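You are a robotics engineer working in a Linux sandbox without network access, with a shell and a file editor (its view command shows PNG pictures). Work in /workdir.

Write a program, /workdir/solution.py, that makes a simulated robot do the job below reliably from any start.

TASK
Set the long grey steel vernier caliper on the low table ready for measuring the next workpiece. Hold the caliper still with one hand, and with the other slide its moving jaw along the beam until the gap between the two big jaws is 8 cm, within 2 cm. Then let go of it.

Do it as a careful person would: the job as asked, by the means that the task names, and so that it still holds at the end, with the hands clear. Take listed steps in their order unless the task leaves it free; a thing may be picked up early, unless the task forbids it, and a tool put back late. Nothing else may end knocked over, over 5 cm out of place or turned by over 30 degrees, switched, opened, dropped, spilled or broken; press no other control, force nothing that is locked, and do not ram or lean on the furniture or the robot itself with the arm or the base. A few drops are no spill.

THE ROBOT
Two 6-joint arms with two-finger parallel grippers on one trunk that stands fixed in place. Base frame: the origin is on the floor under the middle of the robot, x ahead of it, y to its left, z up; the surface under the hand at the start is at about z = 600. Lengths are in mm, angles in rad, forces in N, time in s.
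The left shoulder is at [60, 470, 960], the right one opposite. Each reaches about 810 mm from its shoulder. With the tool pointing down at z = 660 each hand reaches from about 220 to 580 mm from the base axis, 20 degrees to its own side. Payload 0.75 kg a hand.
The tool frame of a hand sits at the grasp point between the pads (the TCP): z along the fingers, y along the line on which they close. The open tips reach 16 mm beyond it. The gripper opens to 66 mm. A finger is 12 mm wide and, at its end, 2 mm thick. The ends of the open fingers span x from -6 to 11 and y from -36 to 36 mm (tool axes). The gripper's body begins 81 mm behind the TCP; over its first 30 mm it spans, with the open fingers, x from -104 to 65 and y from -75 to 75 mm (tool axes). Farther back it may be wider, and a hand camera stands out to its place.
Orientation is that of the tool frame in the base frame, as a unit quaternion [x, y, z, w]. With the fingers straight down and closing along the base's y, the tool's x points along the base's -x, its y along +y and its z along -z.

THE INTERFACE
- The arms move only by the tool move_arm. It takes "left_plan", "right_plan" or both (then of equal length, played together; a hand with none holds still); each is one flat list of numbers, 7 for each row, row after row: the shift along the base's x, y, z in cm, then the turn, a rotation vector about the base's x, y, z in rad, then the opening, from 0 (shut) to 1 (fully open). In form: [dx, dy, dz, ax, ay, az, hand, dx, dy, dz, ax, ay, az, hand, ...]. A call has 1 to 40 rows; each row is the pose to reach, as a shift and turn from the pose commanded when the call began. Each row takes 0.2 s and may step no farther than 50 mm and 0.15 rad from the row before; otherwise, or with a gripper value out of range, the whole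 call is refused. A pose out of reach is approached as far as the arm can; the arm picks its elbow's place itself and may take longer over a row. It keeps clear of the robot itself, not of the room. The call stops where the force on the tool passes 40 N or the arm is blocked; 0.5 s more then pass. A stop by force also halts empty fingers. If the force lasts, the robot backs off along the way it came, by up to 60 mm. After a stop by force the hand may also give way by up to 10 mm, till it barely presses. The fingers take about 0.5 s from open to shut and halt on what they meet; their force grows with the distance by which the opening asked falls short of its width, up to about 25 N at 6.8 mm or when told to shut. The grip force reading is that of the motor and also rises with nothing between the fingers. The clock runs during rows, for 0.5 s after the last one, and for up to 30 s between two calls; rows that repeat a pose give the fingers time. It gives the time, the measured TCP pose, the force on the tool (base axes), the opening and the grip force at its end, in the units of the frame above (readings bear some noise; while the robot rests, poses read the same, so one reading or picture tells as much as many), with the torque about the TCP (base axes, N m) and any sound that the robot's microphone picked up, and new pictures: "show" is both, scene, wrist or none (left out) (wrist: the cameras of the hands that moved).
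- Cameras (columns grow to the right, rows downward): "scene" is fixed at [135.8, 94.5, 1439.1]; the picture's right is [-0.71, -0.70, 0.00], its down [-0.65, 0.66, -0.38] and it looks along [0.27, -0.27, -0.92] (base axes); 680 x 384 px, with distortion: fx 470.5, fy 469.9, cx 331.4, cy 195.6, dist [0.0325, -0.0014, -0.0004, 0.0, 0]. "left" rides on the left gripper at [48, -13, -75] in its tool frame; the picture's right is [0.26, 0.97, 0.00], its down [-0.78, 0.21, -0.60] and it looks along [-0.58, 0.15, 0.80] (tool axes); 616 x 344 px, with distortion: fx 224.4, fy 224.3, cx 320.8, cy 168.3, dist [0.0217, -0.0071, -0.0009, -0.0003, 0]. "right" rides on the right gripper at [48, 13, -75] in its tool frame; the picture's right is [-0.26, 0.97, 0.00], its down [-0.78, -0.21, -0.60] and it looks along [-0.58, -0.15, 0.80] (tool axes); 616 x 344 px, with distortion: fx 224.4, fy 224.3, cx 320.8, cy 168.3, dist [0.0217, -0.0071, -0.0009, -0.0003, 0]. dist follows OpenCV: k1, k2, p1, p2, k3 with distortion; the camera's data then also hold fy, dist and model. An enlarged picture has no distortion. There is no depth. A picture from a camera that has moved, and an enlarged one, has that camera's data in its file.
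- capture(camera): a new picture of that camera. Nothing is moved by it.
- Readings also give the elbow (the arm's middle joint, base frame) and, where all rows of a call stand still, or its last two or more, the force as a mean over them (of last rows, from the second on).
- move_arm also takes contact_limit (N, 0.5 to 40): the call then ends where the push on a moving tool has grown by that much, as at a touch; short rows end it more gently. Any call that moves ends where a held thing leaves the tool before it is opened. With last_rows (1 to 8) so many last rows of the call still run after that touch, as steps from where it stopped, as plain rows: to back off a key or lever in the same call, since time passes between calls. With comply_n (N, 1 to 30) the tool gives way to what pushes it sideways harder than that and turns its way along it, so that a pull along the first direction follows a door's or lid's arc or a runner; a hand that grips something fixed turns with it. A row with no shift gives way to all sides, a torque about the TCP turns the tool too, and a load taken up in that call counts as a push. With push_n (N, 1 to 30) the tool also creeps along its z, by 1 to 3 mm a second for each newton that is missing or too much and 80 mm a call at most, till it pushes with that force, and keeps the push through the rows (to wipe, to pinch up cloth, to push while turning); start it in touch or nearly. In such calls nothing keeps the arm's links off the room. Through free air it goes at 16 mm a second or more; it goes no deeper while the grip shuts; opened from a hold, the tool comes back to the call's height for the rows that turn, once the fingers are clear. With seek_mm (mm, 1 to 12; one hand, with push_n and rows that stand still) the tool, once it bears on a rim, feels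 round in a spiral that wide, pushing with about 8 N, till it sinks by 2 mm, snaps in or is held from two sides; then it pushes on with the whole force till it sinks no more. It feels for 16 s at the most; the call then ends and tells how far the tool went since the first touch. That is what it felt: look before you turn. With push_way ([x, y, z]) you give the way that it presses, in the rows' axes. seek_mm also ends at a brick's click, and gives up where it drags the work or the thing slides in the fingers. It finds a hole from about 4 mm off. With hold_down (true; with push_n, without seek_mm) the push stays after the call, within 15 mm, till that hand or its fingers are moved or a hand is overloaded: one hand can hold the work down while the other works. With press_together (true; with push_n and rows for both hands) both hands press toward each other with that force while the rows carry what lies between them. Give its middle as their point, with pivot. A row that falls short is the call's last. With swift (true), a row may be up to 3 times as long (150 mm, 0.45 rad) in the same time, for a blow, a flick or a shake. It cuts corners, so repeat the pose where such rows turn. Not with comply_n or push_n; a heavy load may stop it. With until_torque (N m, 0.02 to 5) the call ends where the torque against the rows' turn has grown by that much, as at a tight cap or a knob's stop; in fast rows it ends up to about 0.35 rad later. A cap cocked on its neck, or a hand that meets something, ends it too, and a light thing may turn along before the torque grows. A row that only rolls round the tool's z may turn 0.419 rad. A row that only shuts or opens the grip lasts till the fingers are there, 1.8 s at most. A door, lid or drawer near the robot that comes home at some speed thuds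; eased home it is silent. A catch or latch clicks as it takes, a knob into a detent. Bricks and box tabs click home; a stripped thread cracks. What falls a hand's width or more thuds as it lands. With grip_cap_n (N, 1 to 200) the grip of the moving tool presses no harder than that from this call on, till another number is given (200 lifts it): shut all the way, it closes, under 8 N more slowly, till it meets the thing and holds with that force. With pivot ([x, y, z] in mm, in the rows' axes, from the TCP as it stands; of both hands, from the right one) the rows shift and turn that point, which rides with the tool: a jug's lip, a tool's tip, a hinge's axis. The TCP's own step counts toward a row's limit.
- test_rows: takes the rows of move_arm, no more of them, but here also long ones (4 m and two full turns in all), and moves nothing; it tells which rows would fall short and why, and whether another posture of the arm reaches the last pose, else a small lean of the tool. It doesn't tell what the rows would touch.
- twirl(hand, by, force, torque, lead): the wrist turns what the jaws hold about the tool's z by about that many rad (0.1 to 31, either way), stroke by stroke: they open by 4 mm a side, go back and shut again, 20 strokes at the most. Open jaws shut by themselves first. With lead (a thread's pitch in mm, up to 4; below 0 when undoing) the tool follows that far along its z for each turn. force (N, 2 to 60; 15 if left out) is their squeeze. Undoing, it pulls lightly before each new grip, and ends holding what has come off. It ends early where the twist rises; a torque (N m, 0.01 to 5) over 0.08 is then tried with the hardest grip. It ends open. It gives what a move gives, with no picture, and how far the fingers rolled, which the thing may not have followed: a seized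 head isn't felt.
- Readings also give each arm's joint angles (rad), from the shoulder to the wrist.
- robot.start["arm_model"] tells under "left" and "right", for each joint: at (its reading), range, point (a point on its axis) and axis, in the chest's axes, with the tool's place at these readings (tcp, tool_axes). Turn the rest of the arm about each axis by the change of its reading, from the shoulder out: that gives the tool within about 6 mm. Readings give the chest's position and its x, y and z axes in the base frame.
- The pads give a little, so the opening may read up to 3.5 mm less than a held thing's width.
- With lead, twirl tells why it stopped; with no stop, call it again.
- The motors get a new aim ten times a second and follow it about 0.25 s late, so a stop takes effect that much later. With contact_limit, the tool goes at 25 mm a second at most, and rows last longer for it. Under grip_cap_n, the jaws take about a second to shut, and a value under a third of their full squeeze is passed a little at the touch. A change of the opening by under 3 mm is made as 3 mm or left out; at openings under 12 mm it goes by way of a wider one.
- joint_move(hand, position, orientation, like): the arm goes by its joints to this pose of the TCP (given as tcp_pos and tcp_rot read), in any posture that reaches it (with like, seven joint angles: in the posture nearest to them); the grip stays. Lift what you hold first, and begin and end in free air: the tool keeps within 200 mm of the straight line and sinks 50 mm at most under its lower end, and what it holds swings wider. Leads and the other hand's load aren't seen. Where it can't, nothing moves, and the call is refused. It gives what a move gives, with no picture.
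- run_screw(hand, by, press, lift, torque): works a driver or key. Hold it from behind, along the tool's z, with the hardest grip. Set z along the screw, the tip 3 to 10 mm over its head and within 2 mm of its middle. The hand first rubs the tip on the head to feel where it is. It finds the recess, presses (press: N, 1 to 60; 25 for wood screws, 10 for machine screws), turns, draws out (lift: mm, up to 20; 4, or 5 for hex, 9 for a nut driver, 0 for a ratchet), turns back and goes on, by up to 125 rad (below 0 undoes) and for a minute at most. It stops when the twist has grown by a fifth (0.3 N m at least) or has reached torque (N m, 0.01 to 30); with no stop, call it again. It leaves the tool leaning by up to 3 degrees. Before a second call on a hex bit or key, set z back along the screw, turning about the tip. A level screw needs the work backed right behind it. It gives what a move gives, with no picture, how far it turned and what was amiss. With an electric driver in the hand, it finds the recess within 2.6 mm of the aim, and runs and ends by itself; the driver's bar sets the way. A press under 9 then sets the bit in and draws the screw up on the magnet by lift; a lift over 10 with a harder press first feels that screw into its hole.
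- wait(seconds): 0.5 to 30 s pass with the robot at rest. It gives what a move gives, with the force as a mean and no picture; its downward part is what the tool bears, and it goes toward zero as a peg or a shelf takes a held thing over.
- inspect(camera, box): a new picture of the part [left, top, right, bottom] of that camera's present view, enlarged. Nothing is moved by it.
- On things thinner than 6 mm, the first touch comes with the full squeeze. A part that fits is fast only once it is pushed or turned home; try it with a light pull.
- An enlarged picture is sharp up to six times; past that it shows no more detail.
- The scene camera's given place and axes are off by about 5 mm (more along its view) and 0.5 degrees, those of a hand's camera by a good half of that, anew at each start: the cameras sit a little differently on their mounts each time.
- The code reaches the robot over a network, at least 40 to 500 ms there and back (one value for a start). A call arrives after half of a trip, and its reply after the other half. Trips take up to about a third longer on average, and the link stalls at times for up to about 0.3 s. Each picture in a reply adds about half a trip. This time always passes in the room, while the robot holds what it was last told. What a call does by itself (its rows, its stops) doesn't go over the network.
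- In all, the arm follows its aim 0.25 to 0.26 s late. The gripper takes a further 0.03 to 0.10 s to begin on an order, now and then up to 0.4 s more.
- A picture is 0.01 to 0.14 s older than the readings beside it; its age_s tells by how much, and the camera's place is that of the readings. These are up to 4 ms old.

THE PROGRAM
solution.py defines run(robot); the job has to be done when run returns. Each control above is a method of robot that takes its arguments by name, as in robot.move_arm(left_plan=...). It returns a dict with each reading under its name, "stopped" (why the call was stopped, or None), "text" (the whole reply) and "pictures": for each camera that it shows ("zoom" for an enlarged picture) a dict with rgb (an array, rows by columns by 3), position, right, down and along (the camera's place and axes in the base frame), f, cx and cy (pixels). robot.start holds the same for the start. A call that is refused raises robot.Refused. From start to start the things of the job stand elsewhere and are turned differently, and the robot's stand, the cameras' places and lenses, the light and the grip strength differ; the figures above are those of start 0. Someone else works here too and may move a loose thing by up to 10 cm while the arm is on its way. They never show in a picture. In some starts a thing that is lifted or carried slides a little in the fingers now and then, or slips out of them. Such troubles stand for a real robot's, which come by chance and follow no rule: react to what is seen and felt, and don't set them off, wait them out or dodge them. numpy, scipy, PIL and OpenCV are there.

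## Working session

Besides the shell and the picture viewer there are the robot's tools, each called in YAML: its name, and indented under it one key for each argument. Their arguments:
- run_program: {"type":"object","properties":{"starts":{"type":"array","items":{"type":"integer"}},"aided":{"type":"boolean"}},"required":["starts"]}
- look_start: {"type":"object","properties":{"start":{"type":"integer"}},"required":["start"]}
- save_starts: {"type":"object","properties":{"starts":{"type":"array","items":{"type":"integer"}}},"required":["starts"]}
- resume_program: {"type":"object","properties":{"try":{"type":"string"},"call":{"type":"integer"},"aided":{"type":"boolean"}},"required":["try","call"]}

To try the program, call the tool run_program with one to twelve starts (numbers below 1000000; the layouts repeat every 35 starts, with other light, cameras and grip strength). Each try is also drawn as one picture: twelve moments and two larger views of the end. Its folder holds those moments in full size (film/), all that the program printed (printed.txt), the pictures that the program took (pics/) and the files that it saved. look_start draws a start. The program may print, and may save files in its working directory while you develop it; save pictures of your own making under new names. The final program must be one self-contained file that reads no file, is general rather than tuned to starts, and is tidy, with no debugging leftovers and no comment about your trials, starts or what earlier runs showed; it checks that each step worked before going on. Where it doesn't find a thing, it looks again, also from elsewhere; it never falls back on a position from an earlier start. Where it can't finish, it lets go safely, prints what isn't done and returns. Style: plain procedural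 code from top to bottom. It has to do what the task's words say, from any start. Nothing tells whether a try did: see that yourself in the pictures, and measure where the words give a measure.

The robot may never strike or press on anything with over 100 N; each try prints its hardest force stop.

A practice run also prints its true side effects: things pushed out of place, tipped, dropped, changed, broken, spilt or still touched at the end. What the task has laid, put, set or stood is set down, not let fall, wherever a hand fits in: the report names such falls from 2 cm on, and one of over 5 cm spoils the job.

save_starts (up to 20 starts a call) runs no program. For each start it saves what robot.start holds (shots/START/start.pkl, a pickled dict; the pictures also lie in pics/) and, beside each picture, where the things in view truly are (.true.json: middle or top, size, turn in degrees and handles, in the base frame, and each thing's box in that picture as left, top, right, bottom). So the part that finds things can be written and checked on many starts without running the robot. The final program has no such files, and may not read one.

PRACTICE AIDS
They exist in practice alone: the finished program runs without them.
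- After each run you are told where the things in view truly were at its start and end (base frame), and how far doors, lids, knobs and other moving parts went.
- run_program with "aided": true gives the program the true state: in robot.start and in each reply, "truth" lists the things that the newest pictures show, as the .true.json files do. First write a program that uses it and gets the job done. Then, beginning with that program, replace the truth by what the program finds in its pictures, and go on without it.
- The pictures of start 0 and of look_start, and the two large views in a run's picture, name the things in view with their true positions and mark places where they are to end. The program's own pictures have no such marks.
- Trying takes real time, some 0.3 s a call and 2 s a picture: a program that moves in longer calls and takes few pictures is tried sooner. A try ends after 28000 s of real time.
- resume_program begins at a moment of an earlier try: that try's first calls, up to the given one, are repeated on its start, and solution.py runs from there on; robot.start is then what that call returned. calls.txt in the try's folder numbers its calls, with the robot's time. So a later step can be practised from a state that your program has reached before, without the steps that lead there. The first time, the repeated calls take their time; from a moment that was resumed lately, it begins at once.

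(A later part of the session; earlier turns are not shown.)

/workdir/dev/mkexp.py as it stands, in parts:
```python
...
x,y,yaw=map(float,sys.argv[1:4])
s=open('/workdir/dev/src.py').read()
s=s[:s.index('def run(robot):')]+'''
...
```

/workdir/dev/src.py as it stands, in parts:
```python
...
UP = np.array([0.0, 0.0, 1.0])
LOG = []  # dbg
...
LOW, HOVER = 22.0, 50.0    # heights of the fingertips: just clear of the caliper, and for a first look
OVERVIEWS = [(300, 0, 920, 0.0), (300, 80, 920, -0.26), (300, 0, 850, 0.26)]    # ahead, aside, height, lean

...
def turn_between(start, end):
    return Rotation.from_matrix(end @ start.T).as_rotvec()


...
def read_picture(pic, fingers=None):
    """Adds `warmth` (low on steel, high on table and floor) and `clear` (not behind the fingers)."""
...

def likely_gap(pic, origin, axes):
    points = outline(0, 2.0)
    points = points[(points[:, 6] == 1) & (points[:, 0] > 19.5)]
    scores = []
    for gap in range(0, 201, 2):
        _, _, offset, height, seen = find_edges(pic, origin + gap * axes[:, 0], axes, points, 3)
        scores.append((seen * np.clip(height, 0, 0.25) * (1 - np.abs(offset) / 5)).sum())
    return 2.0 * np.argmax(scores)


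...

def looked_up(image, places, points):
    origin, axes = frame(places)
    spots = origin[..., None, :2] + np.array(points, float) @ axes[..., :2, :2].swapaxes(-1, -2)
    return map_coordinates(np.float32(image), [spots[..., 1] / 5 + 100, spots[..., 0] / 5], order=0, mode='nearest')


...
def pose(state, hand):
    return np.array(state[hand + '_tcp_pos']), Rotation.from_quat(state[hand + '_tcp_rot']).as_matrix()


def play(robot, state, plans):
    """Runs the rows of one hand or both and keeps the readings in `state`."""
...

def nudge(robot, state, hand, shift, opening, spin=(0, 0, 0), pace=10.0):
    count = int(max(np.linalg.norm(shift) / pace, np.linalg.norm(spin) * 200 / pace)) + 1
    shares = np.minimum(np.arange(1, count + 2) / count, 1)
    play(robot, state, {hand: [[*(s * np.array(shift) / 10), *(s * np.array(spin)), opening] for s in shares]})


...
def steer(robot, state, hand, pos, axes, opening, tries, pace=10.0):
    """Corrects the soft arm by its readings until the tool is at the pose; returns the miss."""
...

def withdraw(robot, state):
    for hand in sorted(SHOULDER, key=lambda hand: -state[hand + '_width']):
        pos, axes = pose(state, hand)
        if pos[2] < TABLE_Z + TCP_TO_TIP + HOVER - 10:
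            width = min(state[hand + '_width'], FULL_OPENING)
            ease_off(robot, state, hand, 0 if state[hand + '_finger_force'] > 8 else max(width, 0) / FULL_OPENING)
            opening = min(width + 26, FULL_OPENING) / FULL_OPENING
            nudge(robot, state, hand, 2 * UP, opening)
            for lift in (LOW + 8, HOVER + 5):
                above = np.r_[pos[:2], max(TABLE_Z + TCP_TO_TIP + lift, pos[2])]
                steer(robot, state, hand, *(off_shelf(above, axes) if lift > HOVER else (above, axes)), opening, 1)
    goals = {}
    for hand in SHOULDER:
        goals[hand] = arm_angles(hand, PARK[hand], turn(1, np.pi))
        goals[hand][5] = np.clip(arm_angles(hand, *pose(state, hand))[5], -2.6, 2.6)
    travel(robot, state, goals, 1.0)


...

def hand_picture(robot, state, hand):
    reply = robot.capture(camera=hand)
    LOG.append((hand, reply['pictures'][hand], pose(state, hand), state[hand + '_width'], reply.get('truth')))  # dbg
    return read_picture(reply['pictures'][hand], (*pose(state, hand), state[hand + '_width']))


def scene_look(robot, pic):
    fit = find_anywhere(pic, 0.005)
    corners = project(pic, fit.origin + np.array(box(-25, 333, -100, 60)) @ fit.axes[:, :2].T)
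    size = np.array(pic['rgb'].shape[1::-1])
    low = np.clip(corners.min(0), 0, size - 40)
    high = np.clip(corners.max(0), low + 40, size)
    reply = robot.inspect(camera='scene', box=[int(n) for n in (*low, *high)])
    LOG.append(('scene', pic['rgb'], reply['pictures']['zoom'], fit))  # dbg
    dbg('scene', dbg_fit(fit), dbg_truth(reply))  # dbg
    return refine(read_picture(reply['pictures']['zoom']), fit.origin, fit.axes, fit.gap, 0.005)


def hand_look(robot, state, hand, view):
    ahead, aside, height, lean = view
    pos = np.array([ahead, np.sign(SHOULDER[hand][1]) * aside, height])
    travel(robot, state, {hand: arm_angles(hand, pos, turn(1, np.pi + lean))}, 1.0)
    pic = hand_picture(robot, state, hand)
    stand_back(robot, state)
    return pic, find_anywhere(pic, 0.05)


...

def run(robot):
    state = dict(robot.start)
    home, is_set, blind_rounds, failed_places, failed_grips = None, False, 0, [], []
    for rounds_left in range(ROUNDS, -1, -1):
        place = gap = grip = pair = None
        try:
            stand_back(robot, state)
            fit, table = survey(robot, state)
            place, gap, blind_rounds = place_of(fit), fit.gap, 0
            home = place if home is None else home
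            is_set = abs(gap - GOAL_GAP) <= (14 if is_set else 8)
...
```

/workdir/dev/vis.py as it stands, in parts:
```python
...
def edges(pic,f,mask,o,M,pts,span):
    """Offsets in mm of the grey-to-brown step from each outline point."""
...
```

View /tmp/v.png

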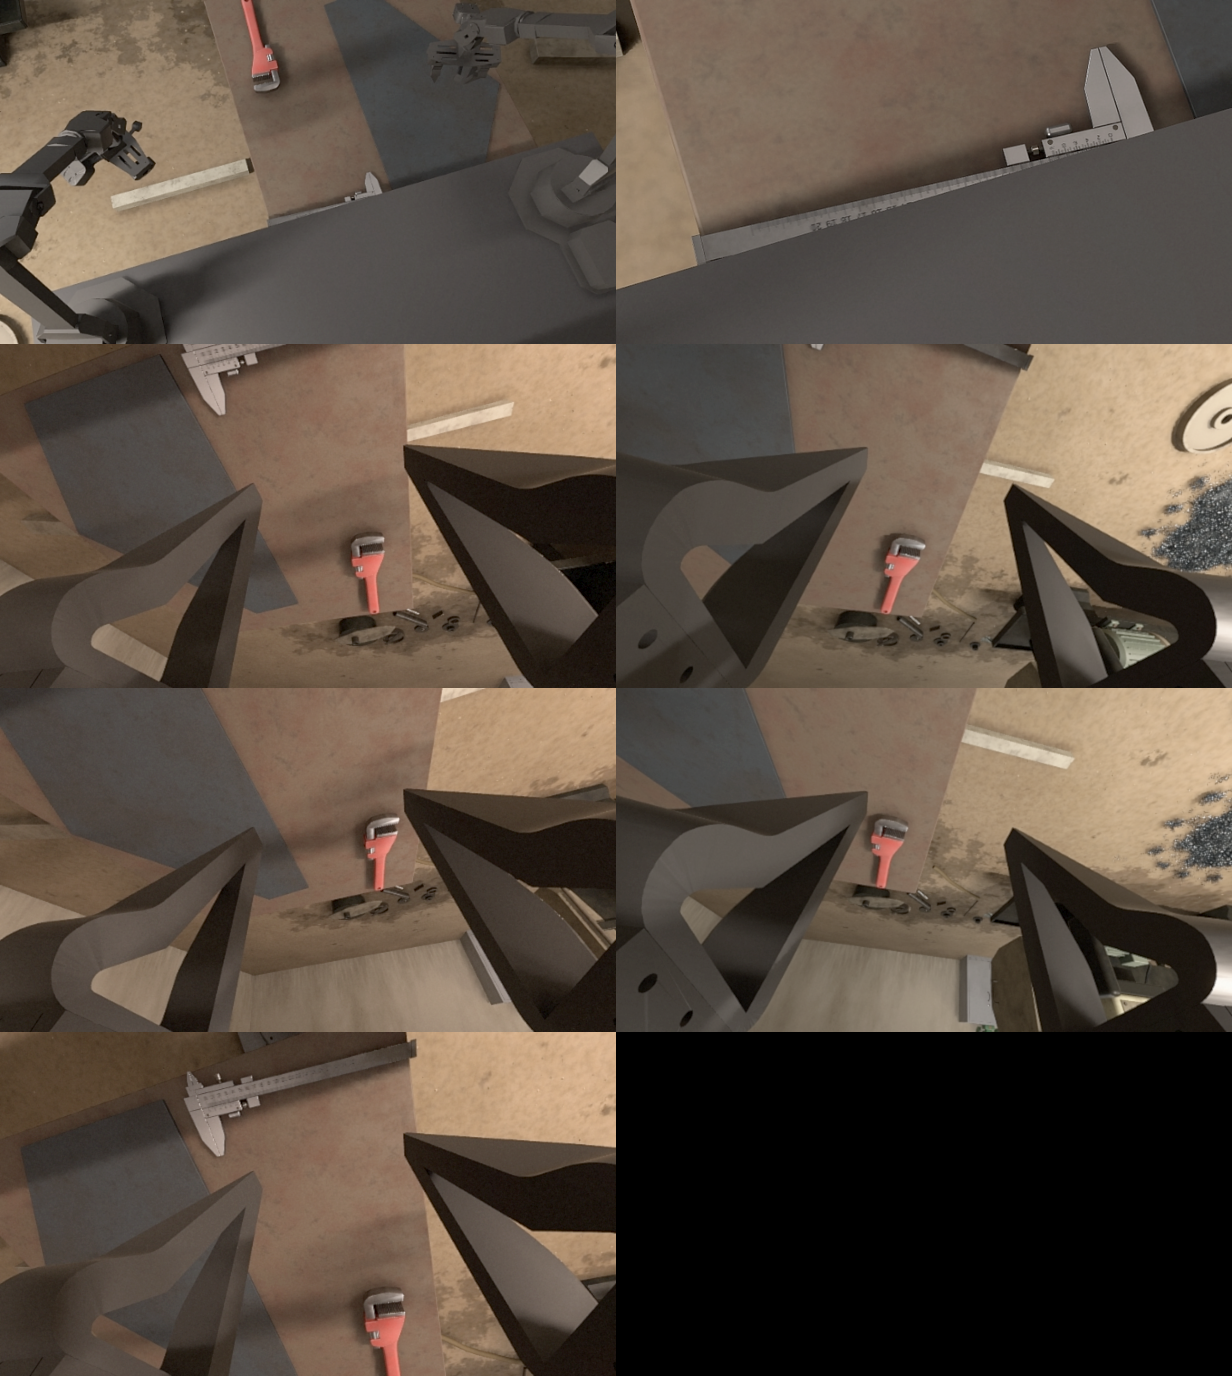

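```bash
cd /workdir; python3 - <<'E'
s=open('dev/src.py').read()
def rep(a,b):
    global s
    assert s.count(a)==1,(a,s.count(a))
    s=s.replace(a,b)
rep("OVERVIEWS = [(300, 0, 920, 0.0), (300, 80, 920, -0.26), (300, 0, 850, 0.26)]","OVERVIEWS = [(300, 0, 850, 0.26), (300, 0, 920, 0.0), (300, 80, 920, -0.26)]")
rep('''def hand_picture(robot, state, hand):
    reply = robot.capture(camera=hand)
    LOG.append((hand, reply['pictures'][hand], pose(state, hand), state[hand + '_width'], reply.get('truth')))  # dbg
    return read_picture(reply['pictures'][hand], (*pose(state, hand), state[hand + '_width']))
''','''def hand_picture(robot, state, hand):
    pic = robot.capture(camera=hand)['pictures'][hand]
    return read_picture(pic, (*pose(state, hand), state[hand + '_width']))
''')
rep('''def scene_look(robot, pic):
''','''def scene_look(robot, pic):
    """Finds the caliper in the scene picture and measures it in an enlarged one."""
''')
rep('''def hand_look(robot, state, hand, view):
''','''def hand_look(robot, state, hand, view):
    """Searches the table with a hand's camera from above."""
''')
rep('''def withdraw(robot, state):
''','''def withdraw(robot, state):
    """Frees the low hands one after the other, the wider one first, then parks both."""
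''')
rep('''def likely_gap(pic, origin, axes):
''','''def likely_gap(pic, origin, axes):
    """The gap at which the slider's outline lies best on the picture's edges."""
''')
rep('''def looked_up(image, places, points):
''','''def looked_up(image, places, points):
    """What a map of the table holds under these points of the caliper, for each place."""
''')
rep('''def nudge(robot, state, hand, shift, opening, spin=(0, 0, 0), pace=10.0):
    count = int(max(np.linalg.norm(shift) / pace, np.linalg.norm(spin) * 200 / pace)) + 1
    shares = np.minimum(np.arange(1, count + 2) / count, 1)
    play(robot, state, {hand: [[*(s * np.array(shift) / 10), *(s * np.array(spin)), opening] for s in shares]})
''','''def nudge(robot, state, hand, step, opening, spin=(0, 0, 0), pace=10.0):
    """Shifts and turns a hand straight from its commanded pose, by at most `pace` mm a row."""
    count = int(max(np.linalg.norm(step) / pace, np.linalg.norm(spin) * 200 / pace)) + 1
    shares = np.minimum(np.arange(1, count + 2) / count, 1)
    play(robot, state, {hand: [[*(s * np.array(step) / 10), *(s * np.array(spin)), opening] for s in shares]})
''')
rep('''def run(robot):
''','''def run(robot):
    """Each round begins with a fresh look: bring the caliper within reach, set the gap, or put it back."""
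''')
open('dev/src.py','w').write(s)
E
grep -v '# dbg' dev/src.py > solution.py; awk 'length>120' solution.py; grep -n -i -E "dbg|pickle|LOG\b|truth|open\(|trial|earlier" solution.py; python3 - <<'E'
import ast,re
src=open('/workdir/solution.py').read(); t=ast.parse(src)
names=[n.id for n in ast.walk(t) if isinstance(n,ast.Name) and isinstance(n.ctx,ast.Load)]
for n in t.body:
    if isinstance(n,(ast.FunctionDef,ast.ClassDef)) and n.name not in names: print('unused def',n.name)
    if isinstance(n,ast.Assign):
        for x in ast.walk(n.targets[0]):
            if isinstance(x,ast.Name) and x.id not in names: print('unused const',x.id)
    if isinstance(n,ast.FunctionDef):
        st={x.id for x in ast.walk(n) if isinstance(x,ast.Name) and isinstance(x.ctx,ast.Store)}|{a.arg for a in n.args.args}
        ld={x.id for x in ast.walk(n) if isinstance(x,ast.Name) and isinstance(x.ctx,ast.Load)}
        if st-ld-{'_'}: print(n.name,'unused',st-ld)
print(re.findall(r'\n\n\n\n',src), len(src.splitlines()))
E
sed -n '500,810p' solution.py
```

```text
196:    logs = np.log(cv2.GaussianBlur(pic['rgb'].astype(np.float32), (0, 0), 0.7) + 6)
319:    logs = np.log(from_above(pic, cv2.GaussianBlur(np.float32(pic['rgb']), (0, 0), 2.0), xs, ys, TABLE_Z) + 2)
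unused def run
[] 806
    """Runs the rows of one hand or both and keeps the readings in `state`."""
    try:
        reply = robot.move_arm(**{hand + '_plan': np.ravel(rows).tolist() for hand, rows in plans.items()})
    except robot.Refused as reason:
        raise Setback('a move was refused: %s' % reason)
    state.update(reply)
    if reply['stopped']:
        raise Setback('a move was stopped: %s' % reply['stopped'])


def nudge(robot, state, hand, step, opening, spin=(0, 0, 0), pace=10.0):
    """Shifts and turns a hand straight from its commanded pose, by at most `pace` mm a row."""
    count = int(max(np.linalg.norm(step) / pace, np.linalg.norm(spin) * 200 / pace)) + 1
    shares = np.minimum(np.arange(1, count + 2) / count, 1)
    play(robot, state, {hand: [[*(s * np.array(step) / 10), *(s * np.array(spin)), opening] for s in shares]})


def travel(robot, state, goals, opening):
    """Takes hands through free air to the given arm angles, rolling the wrist early on."""
    starts = {hand: arm_angles(hand, *pose(state, hand)) for hand in goals}
    count = int(max(np.abs(goals[hand] - starts[hand]) @ [16, 16, 12, 12, 12, 0] for hand in goals)) + 2
    count = max(count, *[int(abs(goals[hand][5] - starts[hand][5]) * 16) for hand in goals])
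    count += count // 4
    shares = np.linspace(0, 1, count + 1)[:, None] * [1, 1, 1, 1, 1, 1.4]
    paths = {}
    for hand, start in starts.items():
        poses = [tool_pose(hand, q) for q in start + np.minimum(shares, 1) * (goals[hand] - start)]
        paths[hand] = poses[:1] + [off_shelf(*p) for p in poses[1:]]
    for first in range(0, count, 38):
        plans = {}
        for hand, path in paths.items():
            (pos, axes), ahead = path[first], path[first + 1:first + 39]
            plans[hand] = [[*(p - pos) / 10, *turn_between(axes, a), opening] for p, a in ahead + ahead[-1:]]
        play(robot, state, plans)


def steer(robot, state, hand, pos, axes, opening, tries, pace=10.0):
    """Corrects the soft arm by its readings until the tool is at the pose; returns the miss."""
    for _ in range(tries):
        at, facing = pose(state, hand)
        spin = turn_between(facing, axes)
        if np.linalg.norm((pos - at) * [1, 1, 0.5]) < 2 and np.linalg.norm(spin) < 0.02:
            break
        nudge(robot, state, hand, pos - at, opening, spin, pace)
    return np.linalg.norm(pos - pose(state, hand)[0])


def ease_off(robot, state, hand, opening):
    """Takes the downward push off, since fingertips that bear on the table stick to it as they open or shut."""
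    nudge(robot, state, hand, np.clip((state[hand + '_ft_force'][2] + 1) / 2.3, 0, 10) * UP, opening)


def touch_down(robot, state, hand, pos, axes, opening, depth):
    """Lowers the fingertips onto the table, or past its edge to `depth` below the pose, and eases off.

    The force reading holds the joints' friction, so a touch is a stall with more than the force of sinking freely.
    """
    for _ in range(25):
        at, facing = pose(state, hand)
        if at[2] < pos[2] - depth:
            break
        gain, step = (0.8, 3.5) if at[2] > pos[2] + 8 else (0.0, 2.0)
        nudge(robot, state, hand, [*gain * (pos - at)[:2], -step], opening, gain * turn_between(facing, axes))
        push = state[hand + '_ft_force'][2]
        if at[2] - pose(state, hand)[0][2] > 0.5 * step and push < 22:
            state['friction'] = max(state['friction'], push)
        elif push > state['friction'] + 4:
            break
    ease_off(robot, state, hand, opening)


def withdraw(robot, state):
    """Frees the low hands one after the other, the wider one first, then parks both."""
    for hand in sorted(SHOULDER, key=lambda hand: -state[hand + '_width']):
        pos, axes = pose(state, hand)
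        if pos[2] < TABLE_Z + TCP_TO_TIP + HOVER - 10:
            width = min(state[hand + '_width'], FULL_OPENING)
            ease_off(robot, state, hand, 0 if state[hand + '_finger_force'] > 8 else max(width, 0) / FULL_OPENING)
            opening = min(width + 26, FULL_OPENING) / FULL_OPENING
            nudge(robot, state, hand, 2 * UP, opening)
            for lift in (LOW + 8, HOVER + 5):
                above = np.r_[pos[:2], max(TABLE_Z + TCP_TO_TIP + lift, pos[2])]
                steer(robot, state, hand, *(off_shelf(above, axes) if lift > HOVER else (above, axes)), opening, 1)
    goals = {}
    for hand in SHOULDER:
        goals[hand] = arm_angles(hand, PARK[hand], turn(1, np.pi))
        goals[hand][5] = np.clip(arm_angles(hand, *pose(state, hand))[5], -2.6, 2.6)
    travel(robot, state, goals, 1.0)


def stand_back(robot, state):
    """Lets go, lifts the hands and takes them out to the sides."""
    for _ in range(4):
        try:
            withdraw(robot, state)
        except Setback as trouble:
            print('While drawing back: %s.' % trouble)
        if all(np.linalg.norm(pose(state, hand)[0] - PARK[hand]) < 60 for hand in SHOULDER):
            return
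    raise Setback('the hands could not be drawn back')


# ---------------------------------------------------------------- the steps of the job

def scene_picture(robot):
    return read_picture(robot.capture(camera='scene')['pictures']['scene'])


def hand_picture(robot, state, hand):
    pic = robot.capture(camera=hand)['pictures'][hand]
    return read_picture(pic, (*pose(state, hand), state[hand + '_width']))


def scene_look(robot, pic):
    """Finds the caliper in the scene picture and measures it in an enlarged one."""
    fit = find_anywhere(pic, 0.005)
    corners = project(pic, fit.origin + np.array(box(-25, 333, -100, 60)) @ fit.axes[:, :2].T)
    size = np.array(pic['rgb'].shape[1::-1])
    low = np.clip(corners.min(0), 0, size - 40)
    high = np.clip(corners.max(0), low + 40, size)
    reply = robot.inspect(camera='scene', box=[int(n) for n in (*low, *high)])
    return refine(read_picture(reply['pictures']['zoom']), fit.origin, fit.axes, fit.gap, 0.005)


def hand_look(robot, state, hand, view):
    """Searches the table with a hand's camera from above."""
    ahead, aside, height, lean = view
    pos = np.array([ahead, np.sign(SHOULDER[hand][1]) * aside, height])
    travel(robot, state, {hand: arm_angles(hand, pos, turn(1, np.pi + lean))}, 1.0)
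    pic = hand_picture(robot, state, hand)
    stand_back(robot, state)
    return pic, find_anywhere(pic, 0.05)


def is_whole(fit):
    return fit.match > 0.55 and fit.count > 150 and fit.jaws > 0.35


def survey(robot, state):
    """Finds the caliper and the free table with the scene camera; a hand's camera adds what that misses."""
    state['scene'] = scene_picture(robot)
    fit = scene_look(robot, state['scene'])
    if is_whole(fit):
        return fit, bare_table(state['scene'], fit)
    for view, hand in product(OVERVIEWS, ('right', 'left')):
        pic, near = hand_look(robot, state, hand, view)
        if is_whole(near):
            fit = find_near(state['scene'], Fit(*frame(place_of(near)), *near[2:]), 0.005)
            if fit.match > 0.55 and fit.count > 120:
                return fit._replace(gap=near.gap), bare_table(state['scene'], fit)
            return near, bare_table(pic, near)
    raise Setback('the caliper was not found')


def has_left(robot, state, fit):
    """Whether bare table now shows where the caliper was surveyed. An arm in the way is grey or dark."""
    spots = [(u, 0, 7) for u in range(5, 305, 4)] + [(10, v, 7) for v in range(-48, 0, 4)]
    before, now = state['scene'], scene_picture(robot)
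    bare = (now['warmth'] > before['warmth'] + 0.2) & (now['rgb'][..., 0] > 0.55 * before['rgb'][..., 0])
    columns, rows = project(before, fit.origin + np.array(spots) @ fit.axes.T).T
    return map_coordinates(np.uint8(bare), [rows, columns], order=0).sum() >= 6


def sight(robot, state, grip, expected, first=False):
    """The caliper as the hand's own camera sees it, which takes out the arm's errors."""
    pic = hand_picture(robot, state, grip.hand)
    fit = find_near(pic, expected, 0.07) if first else refine(pic, *expected[:3], 0.07)
    if fit.match < 0.5:
        raise Setback('the caliper is not where it was seen')
    return fit


def aim(fit, grip):
    """The tool pose for a grip on the sighted caliper, eased toward the planned lean if reach is short."""
    yaw, roll, _ = Rotation.from_matrix(fit.axes @ turn(2, grip.twist)).as_euler('ZXY')
    roll = np.clip(roll, -0.1, 0.1) if fit.count > 100 else 0.0    # the narrow tail alone does not show its roll
    spot = fit.origin + fit.axes @ [grip.u, grip.v, 0]
    for share in (1.0, 0.6, 0.3, 0.0):
        axes = turn(2, yaw) @ turn(0, share * roll)
        pos, tool = grip_pose(spot, axes, grip._replace(u=0, v=0, twist=0))
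        if room(grip.hand, pos, tool) > 6:
            return pos, tool
    raise Setback('the caliper is out of reach')


def holds(state, grip):
    """Whether the fingers are shut on the grip's width; the pads give, so it may read some mm less."""
    return -6.5 < state[grip.hand + '_width'] - grip.width < 4.5 and state[grip.hand + '_finger_force'] > 8


def grasp(robot, state, grip, surveyed, lies_loose=True):
    """Comes down astride the caliper until the fingertips touch the table, and shuts."""
    hand, opening = grip.hand, min(grip.width + 26, FULL_OPENING) / FULL_OPENING
    travel(robot, state, {hand: arm_angles(hand, *grip_pose(*frame(place_of(surveyed)), grip, HOVER))}, opening)
    fit = sight(robot, state, grip, surveyed, first=True)
    pos, axes = aim(fit, grip)
    state['friction'] = 3.0
    for lift in (LOW + 5, LOW - 4):
        steer(robot, state, hand, pos + lift * UP, axes, opening, 1)
        state['friction'] = max(state['friction'], min(state[hand + '_ft_force'][2], 18))
    fit = sight(robot, state, grip, fit)
    touch_down(robot, state, hand, *aim(fit, grip), opening, 9)
    if lies_loose and has_left(robot, state, surveyed):
        raise Setback('the caliper has been moved')
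    fit = sight(robot, state, grip, fit)
    pos, axes = aim(fit, grip)
    miss = (fit.axes @ turn(2, grip.twist)).T @ (pose(state, hand)[0] - pos)
    if abs(miss[0]) > (12 if grip.width == BEAM_WIDTH else 7) or abs(miss[1]) > 9:
        raise Setback('the fingers did not come down astride the caliper')
    # A leaning hand meets the table with one finger first; with the fingers closer, both get lower.
    opening = (grip.width + 10) / FULL_OPENING
    nudge(robot, state, hand, (0, 0, 0), opening)
    touch_down(robot, state, hand, *pose(state, hand), opening, 3)
    play(robot, state, {hand: [[0] * 7] * 3})
    if not holds(state, grip):
        raise Setback('the grip missed')


def carry(robot, state, grip, pos, axes, others=()):
    """Takes the shut hand one step on, watching every grip."""
    miss = steer(robot, state, grip.hand, pos, axes, 0, 1, pace=6.0)
    if not all(holds(state, held) for held in (grip, *others)):
        raise Setback('a grip was lost')
    if miss > 30:
        raise Setback('the hand could not follow')


def shift(robot, state, grip, fit, goal):
    """Draws the caliper over the table to another place and sets it down."""
    place = place_of(fit)
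    grasp(robot, state, grip, fit)
    first_pos, first_axes = pose(state, grip.hand)
    origin, start = frame(place)
    count = int(distance(place, goal) / 15) + 1
    for share in [*np.arange(1, count + 1) / count, 1]:
        new_origin, new = frame(between(place, goal, share))
        pos = first_pos + new_origin - origin + (new - start) @ [grip.u, grip.v, 0]
        axes = new @ start.T @ first_axes
        for _ in range(6):    # a caliper that is pressed onto the table twists in the grip or catches on the edge
            if pose(state, grip.hand)[0][2] < pos[2] + 2.5:
                nudge(robot, state, grip.hand, 3 * UP, 0)
        carry(robot, state, grip, pos + 6 * UP, axes)
    touch_down(robot, state, grip.hand, pos, axes, 0, -2)


def set_gap(robot, state, hold, slide, fit):
    """Holds the beam by its tail and draws the slider to the wanted gap."""
    grasp(robot, state, hold, fit)
    grasp(robot, state, slide, fit, lies_loose=False)
    first_pos, axes = pose(state, slide.hand)
    anchor = pose(state, hold.hand)[0]
    along = turn(2, place_of(fit)[2])[:, 0]
    way = GOAL_GAP - fit.gap
    count = int(abs(way) / 20) + 1
    for share in [*np.arange(1, count + 1) / count, 1]:
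        given = (pose(state, hold.hand)[0] - anchor) @ along
        carry(robot, state, slide, first_pos + (share * way + given) * along + 2 * UP, axes, [hold])


def run(robot):
    """Each round begins with a fresh look: bring the caliper within reach, set the gap, or put it back."""
    state = dict(robot.start)
    home, is_set, blind_rounds, failed_places, failed_grips = None, False, 0, [], []
    for rounds_left in range(ROUNDS, -1, -1):
        place = gap = grip = pair = None
        try:
            stand_back(robot, state)
            fit, table = survey(robot, state)
            place, gap, blind_rounds = place_of(fit), fit.gap, 0
            home = place if home is None else home
            is_set = abs(gap - GOAL_GAP) <= (14 if is_set else 8)
            is_home = distance(place, home) < AT_HOME
            if is_set or rounds_left <= ROUNDS_FOR_PUTTING_BACK:
                if is_home or rounds_left == 0:
                    break
                grip, goal = plan_return(place, gap, home, table, failed_grips)
                if grip is None:
                    break
                print('Putting the caliper back in its place.')
                shift(robot, state, grip, fit, goal)
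                continue
            if sum(distance(place, old) < 25 for old in failed_places) < 2:
                need = LEAST_ROOM if is_home else LEAST_ROOM - 4
                pair = plan_job(place[None], gap, need, len(failed_places))[1][0]
            if pair is not None:
                print('Holding the beam and sliding the jaw from a gap of %.0f mm.' % gap)
                set_gap(robot, state, *pair, fit)
                continue
            grip, goal = plan_reach(place, gap, home, table, failed_places, failed_grips)
            print('Drawing the caliper to where both hands reach it.')
            shift(robot, state, grip, fit, goal)
        except Setback as trouble:
            print('Setback: %s.' % trouble)
            failed_places += [place] if pair else []
            failed_grips += [grip] if grip else []
            blind_rounds += place is None
            if blind_rounds == MOST_BLIND_ROUNDS:
                break
    if place is None:
        print('Not done: the gap and the place of the caliper could not be checked.')
        return
    if abs(gap - GOAL_GAP) > GAP_TOLERANCE:
        print('Not done: the gap is %.0f mm instead of %.0f mm.' % (gap, GOAL_GAP))
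    else:
        print('The gap is %.0f mm and the hands are clear.' % gap)
    if distance(place, home) > 2 * AT_HOME:
        print('Not done: the caliper is not back in its place.')
```

```bash
cd /workdir; python3 - <<'E'
s=open('dev/src.py').read()
def rep(a,b):
    global s
    assert s.count(a)==1,(a,s.count(a))
    s=s.replace(a,b)
rep('''def steer(robot, state, hand, pos, axes, opening, tries, pace=10.0):
    """Corrects the soft arm by its readings until the tool is at the pose; returns the miss."""
    for _ in range(tries):
        at, facing = pose(state, hand)
        spin = turn_between(facing, axes)
        if np.linalg.norm((pos - at) * [1, 1, 0.5]) < 2 and np.linalg.norm(spin) < 0.02:
            break
        nudge(robot, state, hand, pos - at, opening, spin, pace)
''','''def steer(robot, state, hand, pos, axes, opening, pace=10.0):
    """Moves the soft arm by what its readings lack to the pose; returns the miss."""
    at, facing = pose(state, hand)
    spin = turn_between(facing, axes)
    if np.linalg.norm((pos - at) * [1, 1, 0.5]) >= 2 or np.linalg.norm(spin) >= 0.02:
        nudge(robot, state, hand, pos - at, opening, spin, pace)
''')
rep("(above, axes)), opening, 1)","(above, axes)), opening)")
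rep("steer(robot, state, hand, pos + lift * UP, axes, opening, 1)","steer(robot, state, hand, pos + lift * UP, axes, opening)")
rep("pos, axes, 0, 1, pace=6.0)","pos, axes, 0, pace=6.0)")
open('dev/src.py','w').write(s)
E
grep -v '# dbg' dev/src.py > solution.py; grep -n "steer(" solution.py; python3 -c "import solution; print('ok')"; rm -rf __pycache__; cp solution.py dev/final_v1.py; md5sum solution.py
```

```text
536:def steer(robot, state, hand, pos, axes, opening, pace=10.0):
580:                steer(robot, state, hand, *(off_shelf(above, axes) if lift > HOVER else (above, axes)), opening)
696:        steer(robot, state, hand, pos + lift * UP, axes, opening)
718:    miss = steer(robot, state, grip.hand, pos, axes, 0, pace=6.0)
ok
04faf78da02e28cb764839f180c30a61  solution.py
```

run_program:
  starts: [20,21,22,23,24,25,26,27,28,29]

```text
start 20: the program ran to its end; ended at 884 s after 506 calls; force stops 0; side effects: none; picture: runs/042_start20/film.png
truly, at the start (base frame, mm): long vernier caliper middle [482.0, 91.0, 604.0], turned 44.0 degrees; long vernier caliper slider middle [405.0, 20.0, 603.0], slid to 2.0 (shut 0.0, open 200.0); long vernier caliper lock screw middle [384.0, 53.0, 605.0], turned to 0.0 degrees (shut 0.0, open 90.0); dark steel plate middle [595.0, -313.0, 603.0], turned 90.0 degrees; pipe wrench middle [830.0, 105.0, 615.0], turned 176.0 degrees
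truly, at the end (base frame, mm): long vernier caliper middle [481.0, 94.0, 604.0], turned 45.0 degrees; long vernier caliper slider middle [458.0, 73.0, 604.0], slid to 75.6 (shut 0.0, open 200.0); dark steel plate middle [595.0, -313.0, 603.0], turned 90.0 degrees; long vernier caliper lock screw middle [436.0, 107.0, 605.0], turned to 0.0 degrees (shut 0.0, open 90.0)
truly, parts that move: long vernier caliper slider slides from 0 (shut) to 200 (open) mm: 2 at the start, 1.9 to 75.9 on the way, 75.6 at the end; long vernier caliper lock screw turns from 0 (shut) to 90 (open) degrees: 0 at the start, 0 to 0 on the way, 0 at the end
Drawing the caliper to where both hands reach it.
Setback: a move was stopped: stopped in row 5 (left hand): the held thing left the tool; the commanded pose is now the measured one.
Drawing the caliper to where both hands reach it.
Setback: a move was stopped: stopped in row 3 (left hand): the held thing left the tool; the commanded pose is now the measured one.
Drawing the caliper to where both hands reach it.
Holding the beam and sliding the jaw from a gap of 3 mm.
Putting the caliper back in its place.
Setback: a move was stopped: stopped in row 6 (left hand): the held thing left the tool; the commanded pose is now the measured one.
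Putting the caliper back in its place.
Setback: a move was stopped: stopped in row 5 (left hand): the held thing left the tool; the commanded pose is now the measured one.
Putting the caliper back in its place.
Setback: a move was stopped: stopped in row 2 (left hand): the held thing left the tool; the commanded pose is now the measured one.
Putting the caliper back in its place.
Setback: the grip missed.
Putting the caliper back in its place.
Setback: a move was stopped: stopped in row 6 (left hand): the held thing left the tool; the commanded pose is now the measured one.
Putting the caliper back in its place.
Setback: the grip missed.
Putting the caliper back in its place.
Setback: a move was stopped: stopped in row 5 (left hand): the held thing left the tool; the commanded pose is now the measured one.
Putting the caliper back in its place.
The gap is 77 mm and the hands are clear.

start 21: the program ran to its end; ended at 269 s after 169 calls; force stops 0; side effects: none; picture: runs/042_start21/film.png
truly, at the start (base frame, mm): long vernier caliper middle [430.0, 71.0, 604.0], turned 80.0 degrees; long vernier caliper slider middle [410.0, -32.0, 603.0], slid to 2.0 (shut 0.0, open 200.0); long vernier caliper lock screw middle [373.0, -17.0, 605.0], turned to 0.0 degrees (shut 0.0, open 90.0); dark steel plate middle [595.0, -363.0, 603.0], turned 90.0 degrees
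truly, at the end (base frame, mm): long vernier caliper middle [426.0, 75.0, 604.0], turned 80.0 degrees; long vernier caliper slider middle [419.0, 46.0, 603.0], slid to 77.2 (shut 0.0, open 200.0); dark steel plate middle [595.0, -363.0, 603.0], turned 90.0 degrees; long vernier caliper lock screw middle [382.0, 61.0, 605.0], turned to 0.0 degrees (shut 0.0, open 90.0)
truly, parts that move: long vernier caliper slider slides from 0 (shut) to 200 (open) mm: 2 at the start, 1.5 to 77.2 on the way, 77.2 at the end; long vernier caliper lock screw turns from 0 (shut) to 90 (open) degrees: 0 at the start, 0 to 0 on the way, 0 at the end
Drawing the caliper to where both hands reach it.
Holding the beam and sliding the jaw from a gap of 2 mm.
Putting the caliper back in its place.
The gap is 78 mm and the hands are clear.

start 22: the program ran to its end; ended at 241 s after 163 calls; force stops 0; side effects: none; picture: runs/042_start22/film.png
truly, at the start (base frame, mm): long vernier caliper middle [396.0, 21.0, 604.0], turned 63.0 degrees; long vernier caliper slider middle [347.0, -72.0, 603.0], slid to 2.0 (shut 0.0, open 200.0); dark steel plate middle [545.0, -363.0, 603.0], turned 90.0 degrees; long vernier caliper lock screw middle [316.0, -47.0, 605.0], turned to 0.0 degrees (shut 0.0, open 90.0); pipe wrench middle [780.0, 55.0, 615.0], turned 176.0 degrees
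truly, at the end (base frame, mm): long vernier caliper middle [395.0, 18.0, 604.0], turned 64.0 degrees; long vernier caliper slider middle [381.0, -5.0, 603.0], slid to 79.3 (shut 0.0, open 200.0); dark steel plate middle [545.0, -363.0, 603.0], turned 90.0 degrees; long vernier caliper lock screw middle [350.0, 19.0, 605.0], turned to 0.0 degrees (shut 0.0, open 90.0)
truly, parts that move: long vernier caliper slider slides from 0 (shut) to 200 (open) mm: 2 at the start, 1.9 to 79.3 on the way, 79.3 at the end; long vernier caliper lock screw turns from 0 (shut) to 90 (open) degrees: 0 at the start, 0 to 0 on the way, 0 at the end
Drawing the caliper to where both hands reach it.
Holding the beam and sliding the jaw from a gap of 3 mm.
Putting the caliper back in its place.
The gap is 80 mm and the hands are clear.

start 23: the program ran to its end; ended at 78 s after 51 calls; force stops 0; side effects: none; picture: runs/042_start23/film.png
truly, at the start (base frame, mm): long vernier caliper middle [299.0, 115.0, 604.0], turned 71.0 degrees; long vernier caliper slider middle [263.0, 16.0, 603.0], slid to 2.0 (shut 0.0, open 200.0); long vernier caliper lock screw middle [228.0, 37.0, 605.0], turned to 0.0 degrees (shut 0.0, open 90.0); dark steel plate middle [495.0, -313.0, 603.0], turned 90.0 degrees; pipe wrench middle [730.0, 105.0, 615.0], turned 176.0 degrees
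truly, at the end (base frame, mm): long vernier caliper middle [299.0, 115.0, 604.0], turned 71.0 degrees; long vernier caliper slider middle [263.0, 16.0, 603.0], slid to 2.0 (shut 0.0, open 200.0); dark steel plate middle [495.0, -313.0, 603.0], turned 90.0 degrees; long vernier caliper lock screw middle [228.0, 37.0, 605.0], turned to 0.0 degrees (shut 0.0, open 90.0); pipe wrench middle [730.0, 105.0, 615.0], turned 176.0 degrees
truly, parts that move: long vernier caliper slider slides from 0 (shut) to 200 (open) mm: 2 at the start, 2 to 2 on the way, 2 at the end; long vernier caliper lock screw turns from 0 (shut) to 90 (open) degrees: 0 at the start, 0 to 0 on the way, 0 at the end
Setback: there is no way to bring the caliper within reach of both hands.
Setback: there is no way to bring the caliper within reach of both hands.
Setback: there is no way to bring the caliper within reach of both hands.
Setback: there is no way to bring the caliper within reach of both hands.
Setback: there is no way to bring the caliper within reach of both hands.
Setback: there is no way to bring the caliper within reach of both hands.
Setback: there is no way to bring the caliper within reach of both hands.
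Setback: there is no way to bring the caliper within reach of both hands.
Setback: there is no way to bring the caliper within reach of both hands.
Setback: there is no way to bring the caliper within reach of both hands.
Setback: there is no way to bring the caliper within reach of both hands.
Setback: there is no way to bring the caliper within reach of both hands.
Setback: there is no way to bring the caliper within reach of both hands.
Setback: there is no way to bring the caliper within reach of both hands.
Setback: there is no way to bring the caliper within reach of both hands.
Setback: there is no way to bring the caliper within reach of both hands.
Not done: the gap is 3 mm instead of 80 mm.

start 24: the program ran to its end; ended at 443 s after 251 calls; force stops 0; side effects: none; picture: runs/042_start24/film.png
truly, at the start (base frame, mm): long vernier caliper middle [438.0, 54.0, 604.0], turned 65.0 degrees; long vernier caliper slider middle [393.0, -40.0, 603.0], slid to 2.0 (shut 0.0, open 200.0); long vernier caliper lock screw middle [360.0, -17.0, 605.0], turned to 0.0 degrees (shut 0.0, open 90.0); dark steel plate middle [545.0, -363.0, 603.0], turned 90.0 degrees; pipe wrench middle [780.0, 55.0, 615.0], turned 176.0 degrees
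truly, at the end (base frame, mm): long vernier caliper middle [422.0, 54.0, 604.0], turned 64.0 degrees; long vernier caliper slider middle [408.0, 30.0, 603.0], slid to 79.2 (shut 0.0, open 200.0); dark steel plate middle [545.0, -363.0, 603.0], turned 90.0 degrees; long vernier caliper lock screw middle [376.0, 54.0, 605.0], turned to 0.0 degrees (shut 0.0, open 90.0)
truly, parts that move: long vernier caliper slider slides from 0 (shut) to 200 (open) mm: 2 at the start, 1 to 79.4 on the way, 79.2 at the end; long vernier caliper lock screw turns from 0 (shut) to 90 (open) degrees: 0 at the start, 0 to 0 on the way, 0 at the end
Drawing the caliper to where both hands reach it.
Setback: the caliper is not where it was seen.
Drawing the caliper to where both hands reach it.
Holding the beam and sliding the jaw from a gap of 2 mm.
Setback: the caliper has been moved.
Drawing the caliper to where both hands reach it.
Holding the beam and sliding the jaw from a gap of 3 mm.
Putting the caliper back in its place.
The gap is 81 mm and the hands are clear.

start 25: the program ran to its end; ended at 594 s after 368 calls; force stops 0; side effects: none; picture: runs/042_start25/film.png
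truly, at the start (base frame, mm): long vernier caliper middle [460.0, 123.0, 604.0], turned 57.0 degrees; long vernier caliper slider middle [402.0, 36.0, 603.0], slid to 2.0 (shut 0.0, open 200.0); long vernier caliper lock screw middle [373.0, 64.0, 605.0], turned to 0.0 degrees (shut 0.0, open 90.0); dark steel plate middle [545.0, -312.0, 603.0], turned 90.0 degrees; pipe wrench middle [780.0, 105.0, 615.0], turned 176.0 degrees
truly, at the end (base frame, mm): long vernier caliper middle [468.0, 116.0, 604.0], turned 56.0 degrees; long vernier caliper slider middle [452.0, 95.0, 603.0], slid to 79.8 (shut 0.0, open 200.0); dark steel plate middle [545.0, -312.0, 603.0], turned 90.0 degrees; long vernier caliper lock screw middle [423.0, 124.0, 605.0], turned to 0.0 degrees (shut 0.0, open 90.0)
truly, parts that move: long vernier caliper slider slides from 0 (shut) to 200 (open) mm: 2 at the start, 1.7 to 80.1 on the way, 79.8 at the end; long vernier caliper lock screw turns from 0 (shut) to 90 (open) degrees: 0 at the start, 0 to 0 on the way, 0 at the end
Drawing the caliper to where both hands reach it.
Setback: a move was stopped: stopped in row 5 (left hand): the held thing left the tool; the commanded pose is now the measured one.
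Drawing the caliper to where both hands reach it.
Setback: a move was stopped: stopped in row 6 (left hand): the held thing left the tool; the commanded pose is now the measured one.
Drawing the caliper to where both hands reach it.
Holding the beam and sliding the jaw from a gap of 3 mm.
Putting the caliper back in its place.
Setback: a move was stopped: stopped in row 5 (left hand): the held thing left the tool; the commanded pose is now the measured one.
Putting the caliper back in its place.
Setback: a move was stopped: stopped in row 6 (left hand): the held thing left the tool; the commanded pose is now the measured one.
Putting the caliper back in its place.
Putting the caliper back in its place.
Setback: a move was stopped: stopped in row 4 (left hand): the held thing left the tool; the commanded pose is now the measured one.
The gap is 81 mm and the hands are clear.

start 26: the program ran to its end; ended at 379 s after 235 calls; force stops 0; side effects: none; picture: runs/042_start26/film.png
truly, at the start (base frame, mm): long vernier caliper middle [387.0, 30.0, 604.0], turned 113.0 degrees; long vernier caliper slider middle [426.0, -67.0, 603.0], slid to 2.0 (shut 0.0, open 200.0); long vernier caliper lock screw middle [387.0, -75.0, 605.0], turned to 0.0 degrees (shut 0.0, open 90.0); dark steel plate middle [545.0, -363.0, 603.0], turned 90.0 degrees; pipe wrench middle [780.0, 55.0, 615.0], turned 176.0 degrees
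truly, at the end (base frame, mm): long vernier caliper middle [384.0, 27.0, 604.0], turned 112.0 degrees; long vernier caliper slider middle [392.0, 5.0, 604.0], slid to 83.3 (shut 0.0, open 200.0); dark steel plate middle [545.0, -363.0, 603.0], turned 90.0 degrees; long vernier caliper lock screw middle [352.0, -3.0, 605.0], turned to 0.0 degrees (shut 0.0, open 90.0)
truly, parts that move: long vernier caliper slider slides from 0 (shut) to 200 (open) mm: 2 at the start, 1.8 to 83.5 on the way, 83.3 at the end; long vernier caliper lock screw turns from 0 (shut) to 90 (open) degrees: 0 at the start, 0 to 0 on the way, 0 at the end
Drawing the caliper to where both hands reach it.
Setback: a move was stopped: stopped in row 4 (left hand): the held thing left the tool; the commanded pose is now the measured one.
Drawing the caliper to where both hands reach it.
Holding the beam and sliding the jaw from a gap of 2 mm.
Putting the caliper back in its place.
Setback: a move was stopped: stopped in row 4 (left hand): the held thing left the tool; the commanded pose is now the measured one.
Putting the caliper back in its place.
Setback: the caliper is not where it was seen.
Putting the caliper back in its place.
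Setback: the caliper is not where it was seen.
Putting the caliper back in its place.
Setback: a move was stopped: stopped in row 4 (left hand): the held thing left the tool; the commanded pose is now the measured one.
The gap is 84 mm and the hands are clear.

start 27: the program ran to its end; ended at 529 s after 228 calls; force stops 0; side effects: none; picture: runs/042_start27/film.png
truly, at the start (base frame, mm): long vernier caliper middle [278.0, 14.0, 604.0], turned 123.0 degrees; long vernier caliper slider middle [334.0, -75.0, 603.0], slid to 2.0 (shut 0.0, open 200.0); long vernier caliper lock screw middle [296.0, -89.0, 605.0], turned to 0.0 degrees (shut 0.0, open 90.0); dark steel plate middle [545.0, -413.0, 603.0], turned 90.0 degrees; pipe wrench middle [780.0, 5.0, 615.0], turned 176.0 degrees
truly, at the end (base frame, mm): long vernier caliper middle [280.0, 20.0, 604.0], turned 123.0 degrees; long vernier caliper slider middle [296.0, -7.0, 603.0], slid to 75.2 (shut 0.0, open 200.0); dark steel plate middle [545.0, -413.0, 603.0], turned 90.0 degrees; long vernier caliper lock screw middle [258.0, -22.0, 605.0], turned to 0.0 degrees (shut 0.0, open 90.0)
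truly, parts that move: long vernier caliper slider slides from 0 (shut) to 200 (open) mm: 2 at the start, 2 to 75.6 on the way, 75.2 at the end; long vernier caliper lock screw turns from 0 (shut) to 90 (open) degrees: 0 at the start, 0 to 0 on the way, 0 at the end
Drawing the caliper to where both hands reach it.
Setback: the caliper is not where it was seen.
Holding the beam and sliding the jaw from a gap of 6 mm.
Putting the caliper back in its place.
Setback: a move was stopped: stopped in row 3 (right hand): the held thing left the tool; the commanded pose is now the measured one.
Putting the caliper back in its place.
The gap is 78 mm and the hands are clear.

start 28: the program ran to its end; ended at 109 s after 70 calls; force stops 0; side effects: none; picture: runs/042_start28/film.png
truly, at the start (base frame, mm): long vernier caliper middle [290.0, 2.0, 604.0], turned 81.0 degrees; long vernier caliper slider middle [272.0, -101.0, 603.0], slid to 2.0 (shut 0.0, open 200.0); pipe wrench middle [590.0, -442.0, 615.0], turned 131.0 degrees; long vernier caliper lock screw middle [234.0, -87.0, 605.0], turned to 0.0 degrees (shut 0.0, open 90.0)
truly, at the end (base frame, mm): long vernier caliper middle [292.0, 2.0, 604.0], turned 82.0 degrees; long vernier caliper slider middle [286.0, -25.0, 603.0], slid to 78.8 (shut 0.0, open 200.0); pipe wrench middle [590.0, -442.0, 615.0], turned 131.0 degrees; dark steel plate middle [129.0, -571.0, 603.0], turned 45.0 degrees; long vernier caliper lock screw middle [248.0, -12.0, 605.0], turned to 0.0 degrees (shut 0.0, open 90.0)
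truly, parts that move: long vernier caliper slider slides from 0 (shut) to 200 (open) mm: 2 at the start, 2 to 78.8 on the way, 78.8 at the end; long vernier caliper lock screw turns from 0 (shut) to 90 (open) degrees: 0 at the start, 0 to 0 on the way, 0 at the end
Holding the beam and sliding the jaw from a gap of 3 mm.
The gap is 81 mm and the hands are clear.

start 29: the program ran to its end; ended at 313 s after 213 calls; force stops 0; side effects: none; picture: runs/042_start29/film.png
truly, at the start (base frame, mm): long vernier caliper middle [380.0, 11.0, 604.0], turned 81.0 degrees; long vernier caliper slider middle [361.0, -92.0, 603.0], slid to 2.0 (shut 0.0, open 200.0); dark steel plate middle [545.0, -363.0, 603.0], turned 90.0 degrees; long vernier caliper lock screw middle [324.0, -78.0, 605.0], turned to 0.0 degrees (shut 0.0, open 90.0); pipe wrench middle [780.0, 55.0, 615.0], turned 176.0 degrees
truly, at the end (base frame, mm): long vernier caliper middle [377.0, 7.0, 604.0], turned 81.0 degrees; long vernier caliper slider middle [370.0, -23.0, 603.0], slid to 76.3 (shut 0.0, open 200.0); dark steel plate middle [545.0, -363.0, 603.0], turned 90.0 degrees; long vernier caliper lock screw middle [332.0, -8.0, 605.0], turned to 0.0 degrees (shut 0.0, open 90.0)
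truly, parts that move: long vernier caliper slider slides from 0 (shut) to 200 (open) mm: 2 at the start, 1.6 to 76.3 on the way, 76.3 at the end; long vernier caliper lock screw turns from 0 (shut) to 90 (open) degrees: 0 at the start, 0 to 0 on the way, 0 at the end
Drawing the caliper to where both hands reach it.
Holding the beam and sliding the jaw from a gap of 3 mm.
Putting the caliper back in its place.
Setback: the caliper is not where it was seen.
Putting the caliper back in its place.
Setback: the caliper is not where it was seen.
Putting the caliper back in its place.
The gap is 77 mm and the hands are clear.
```

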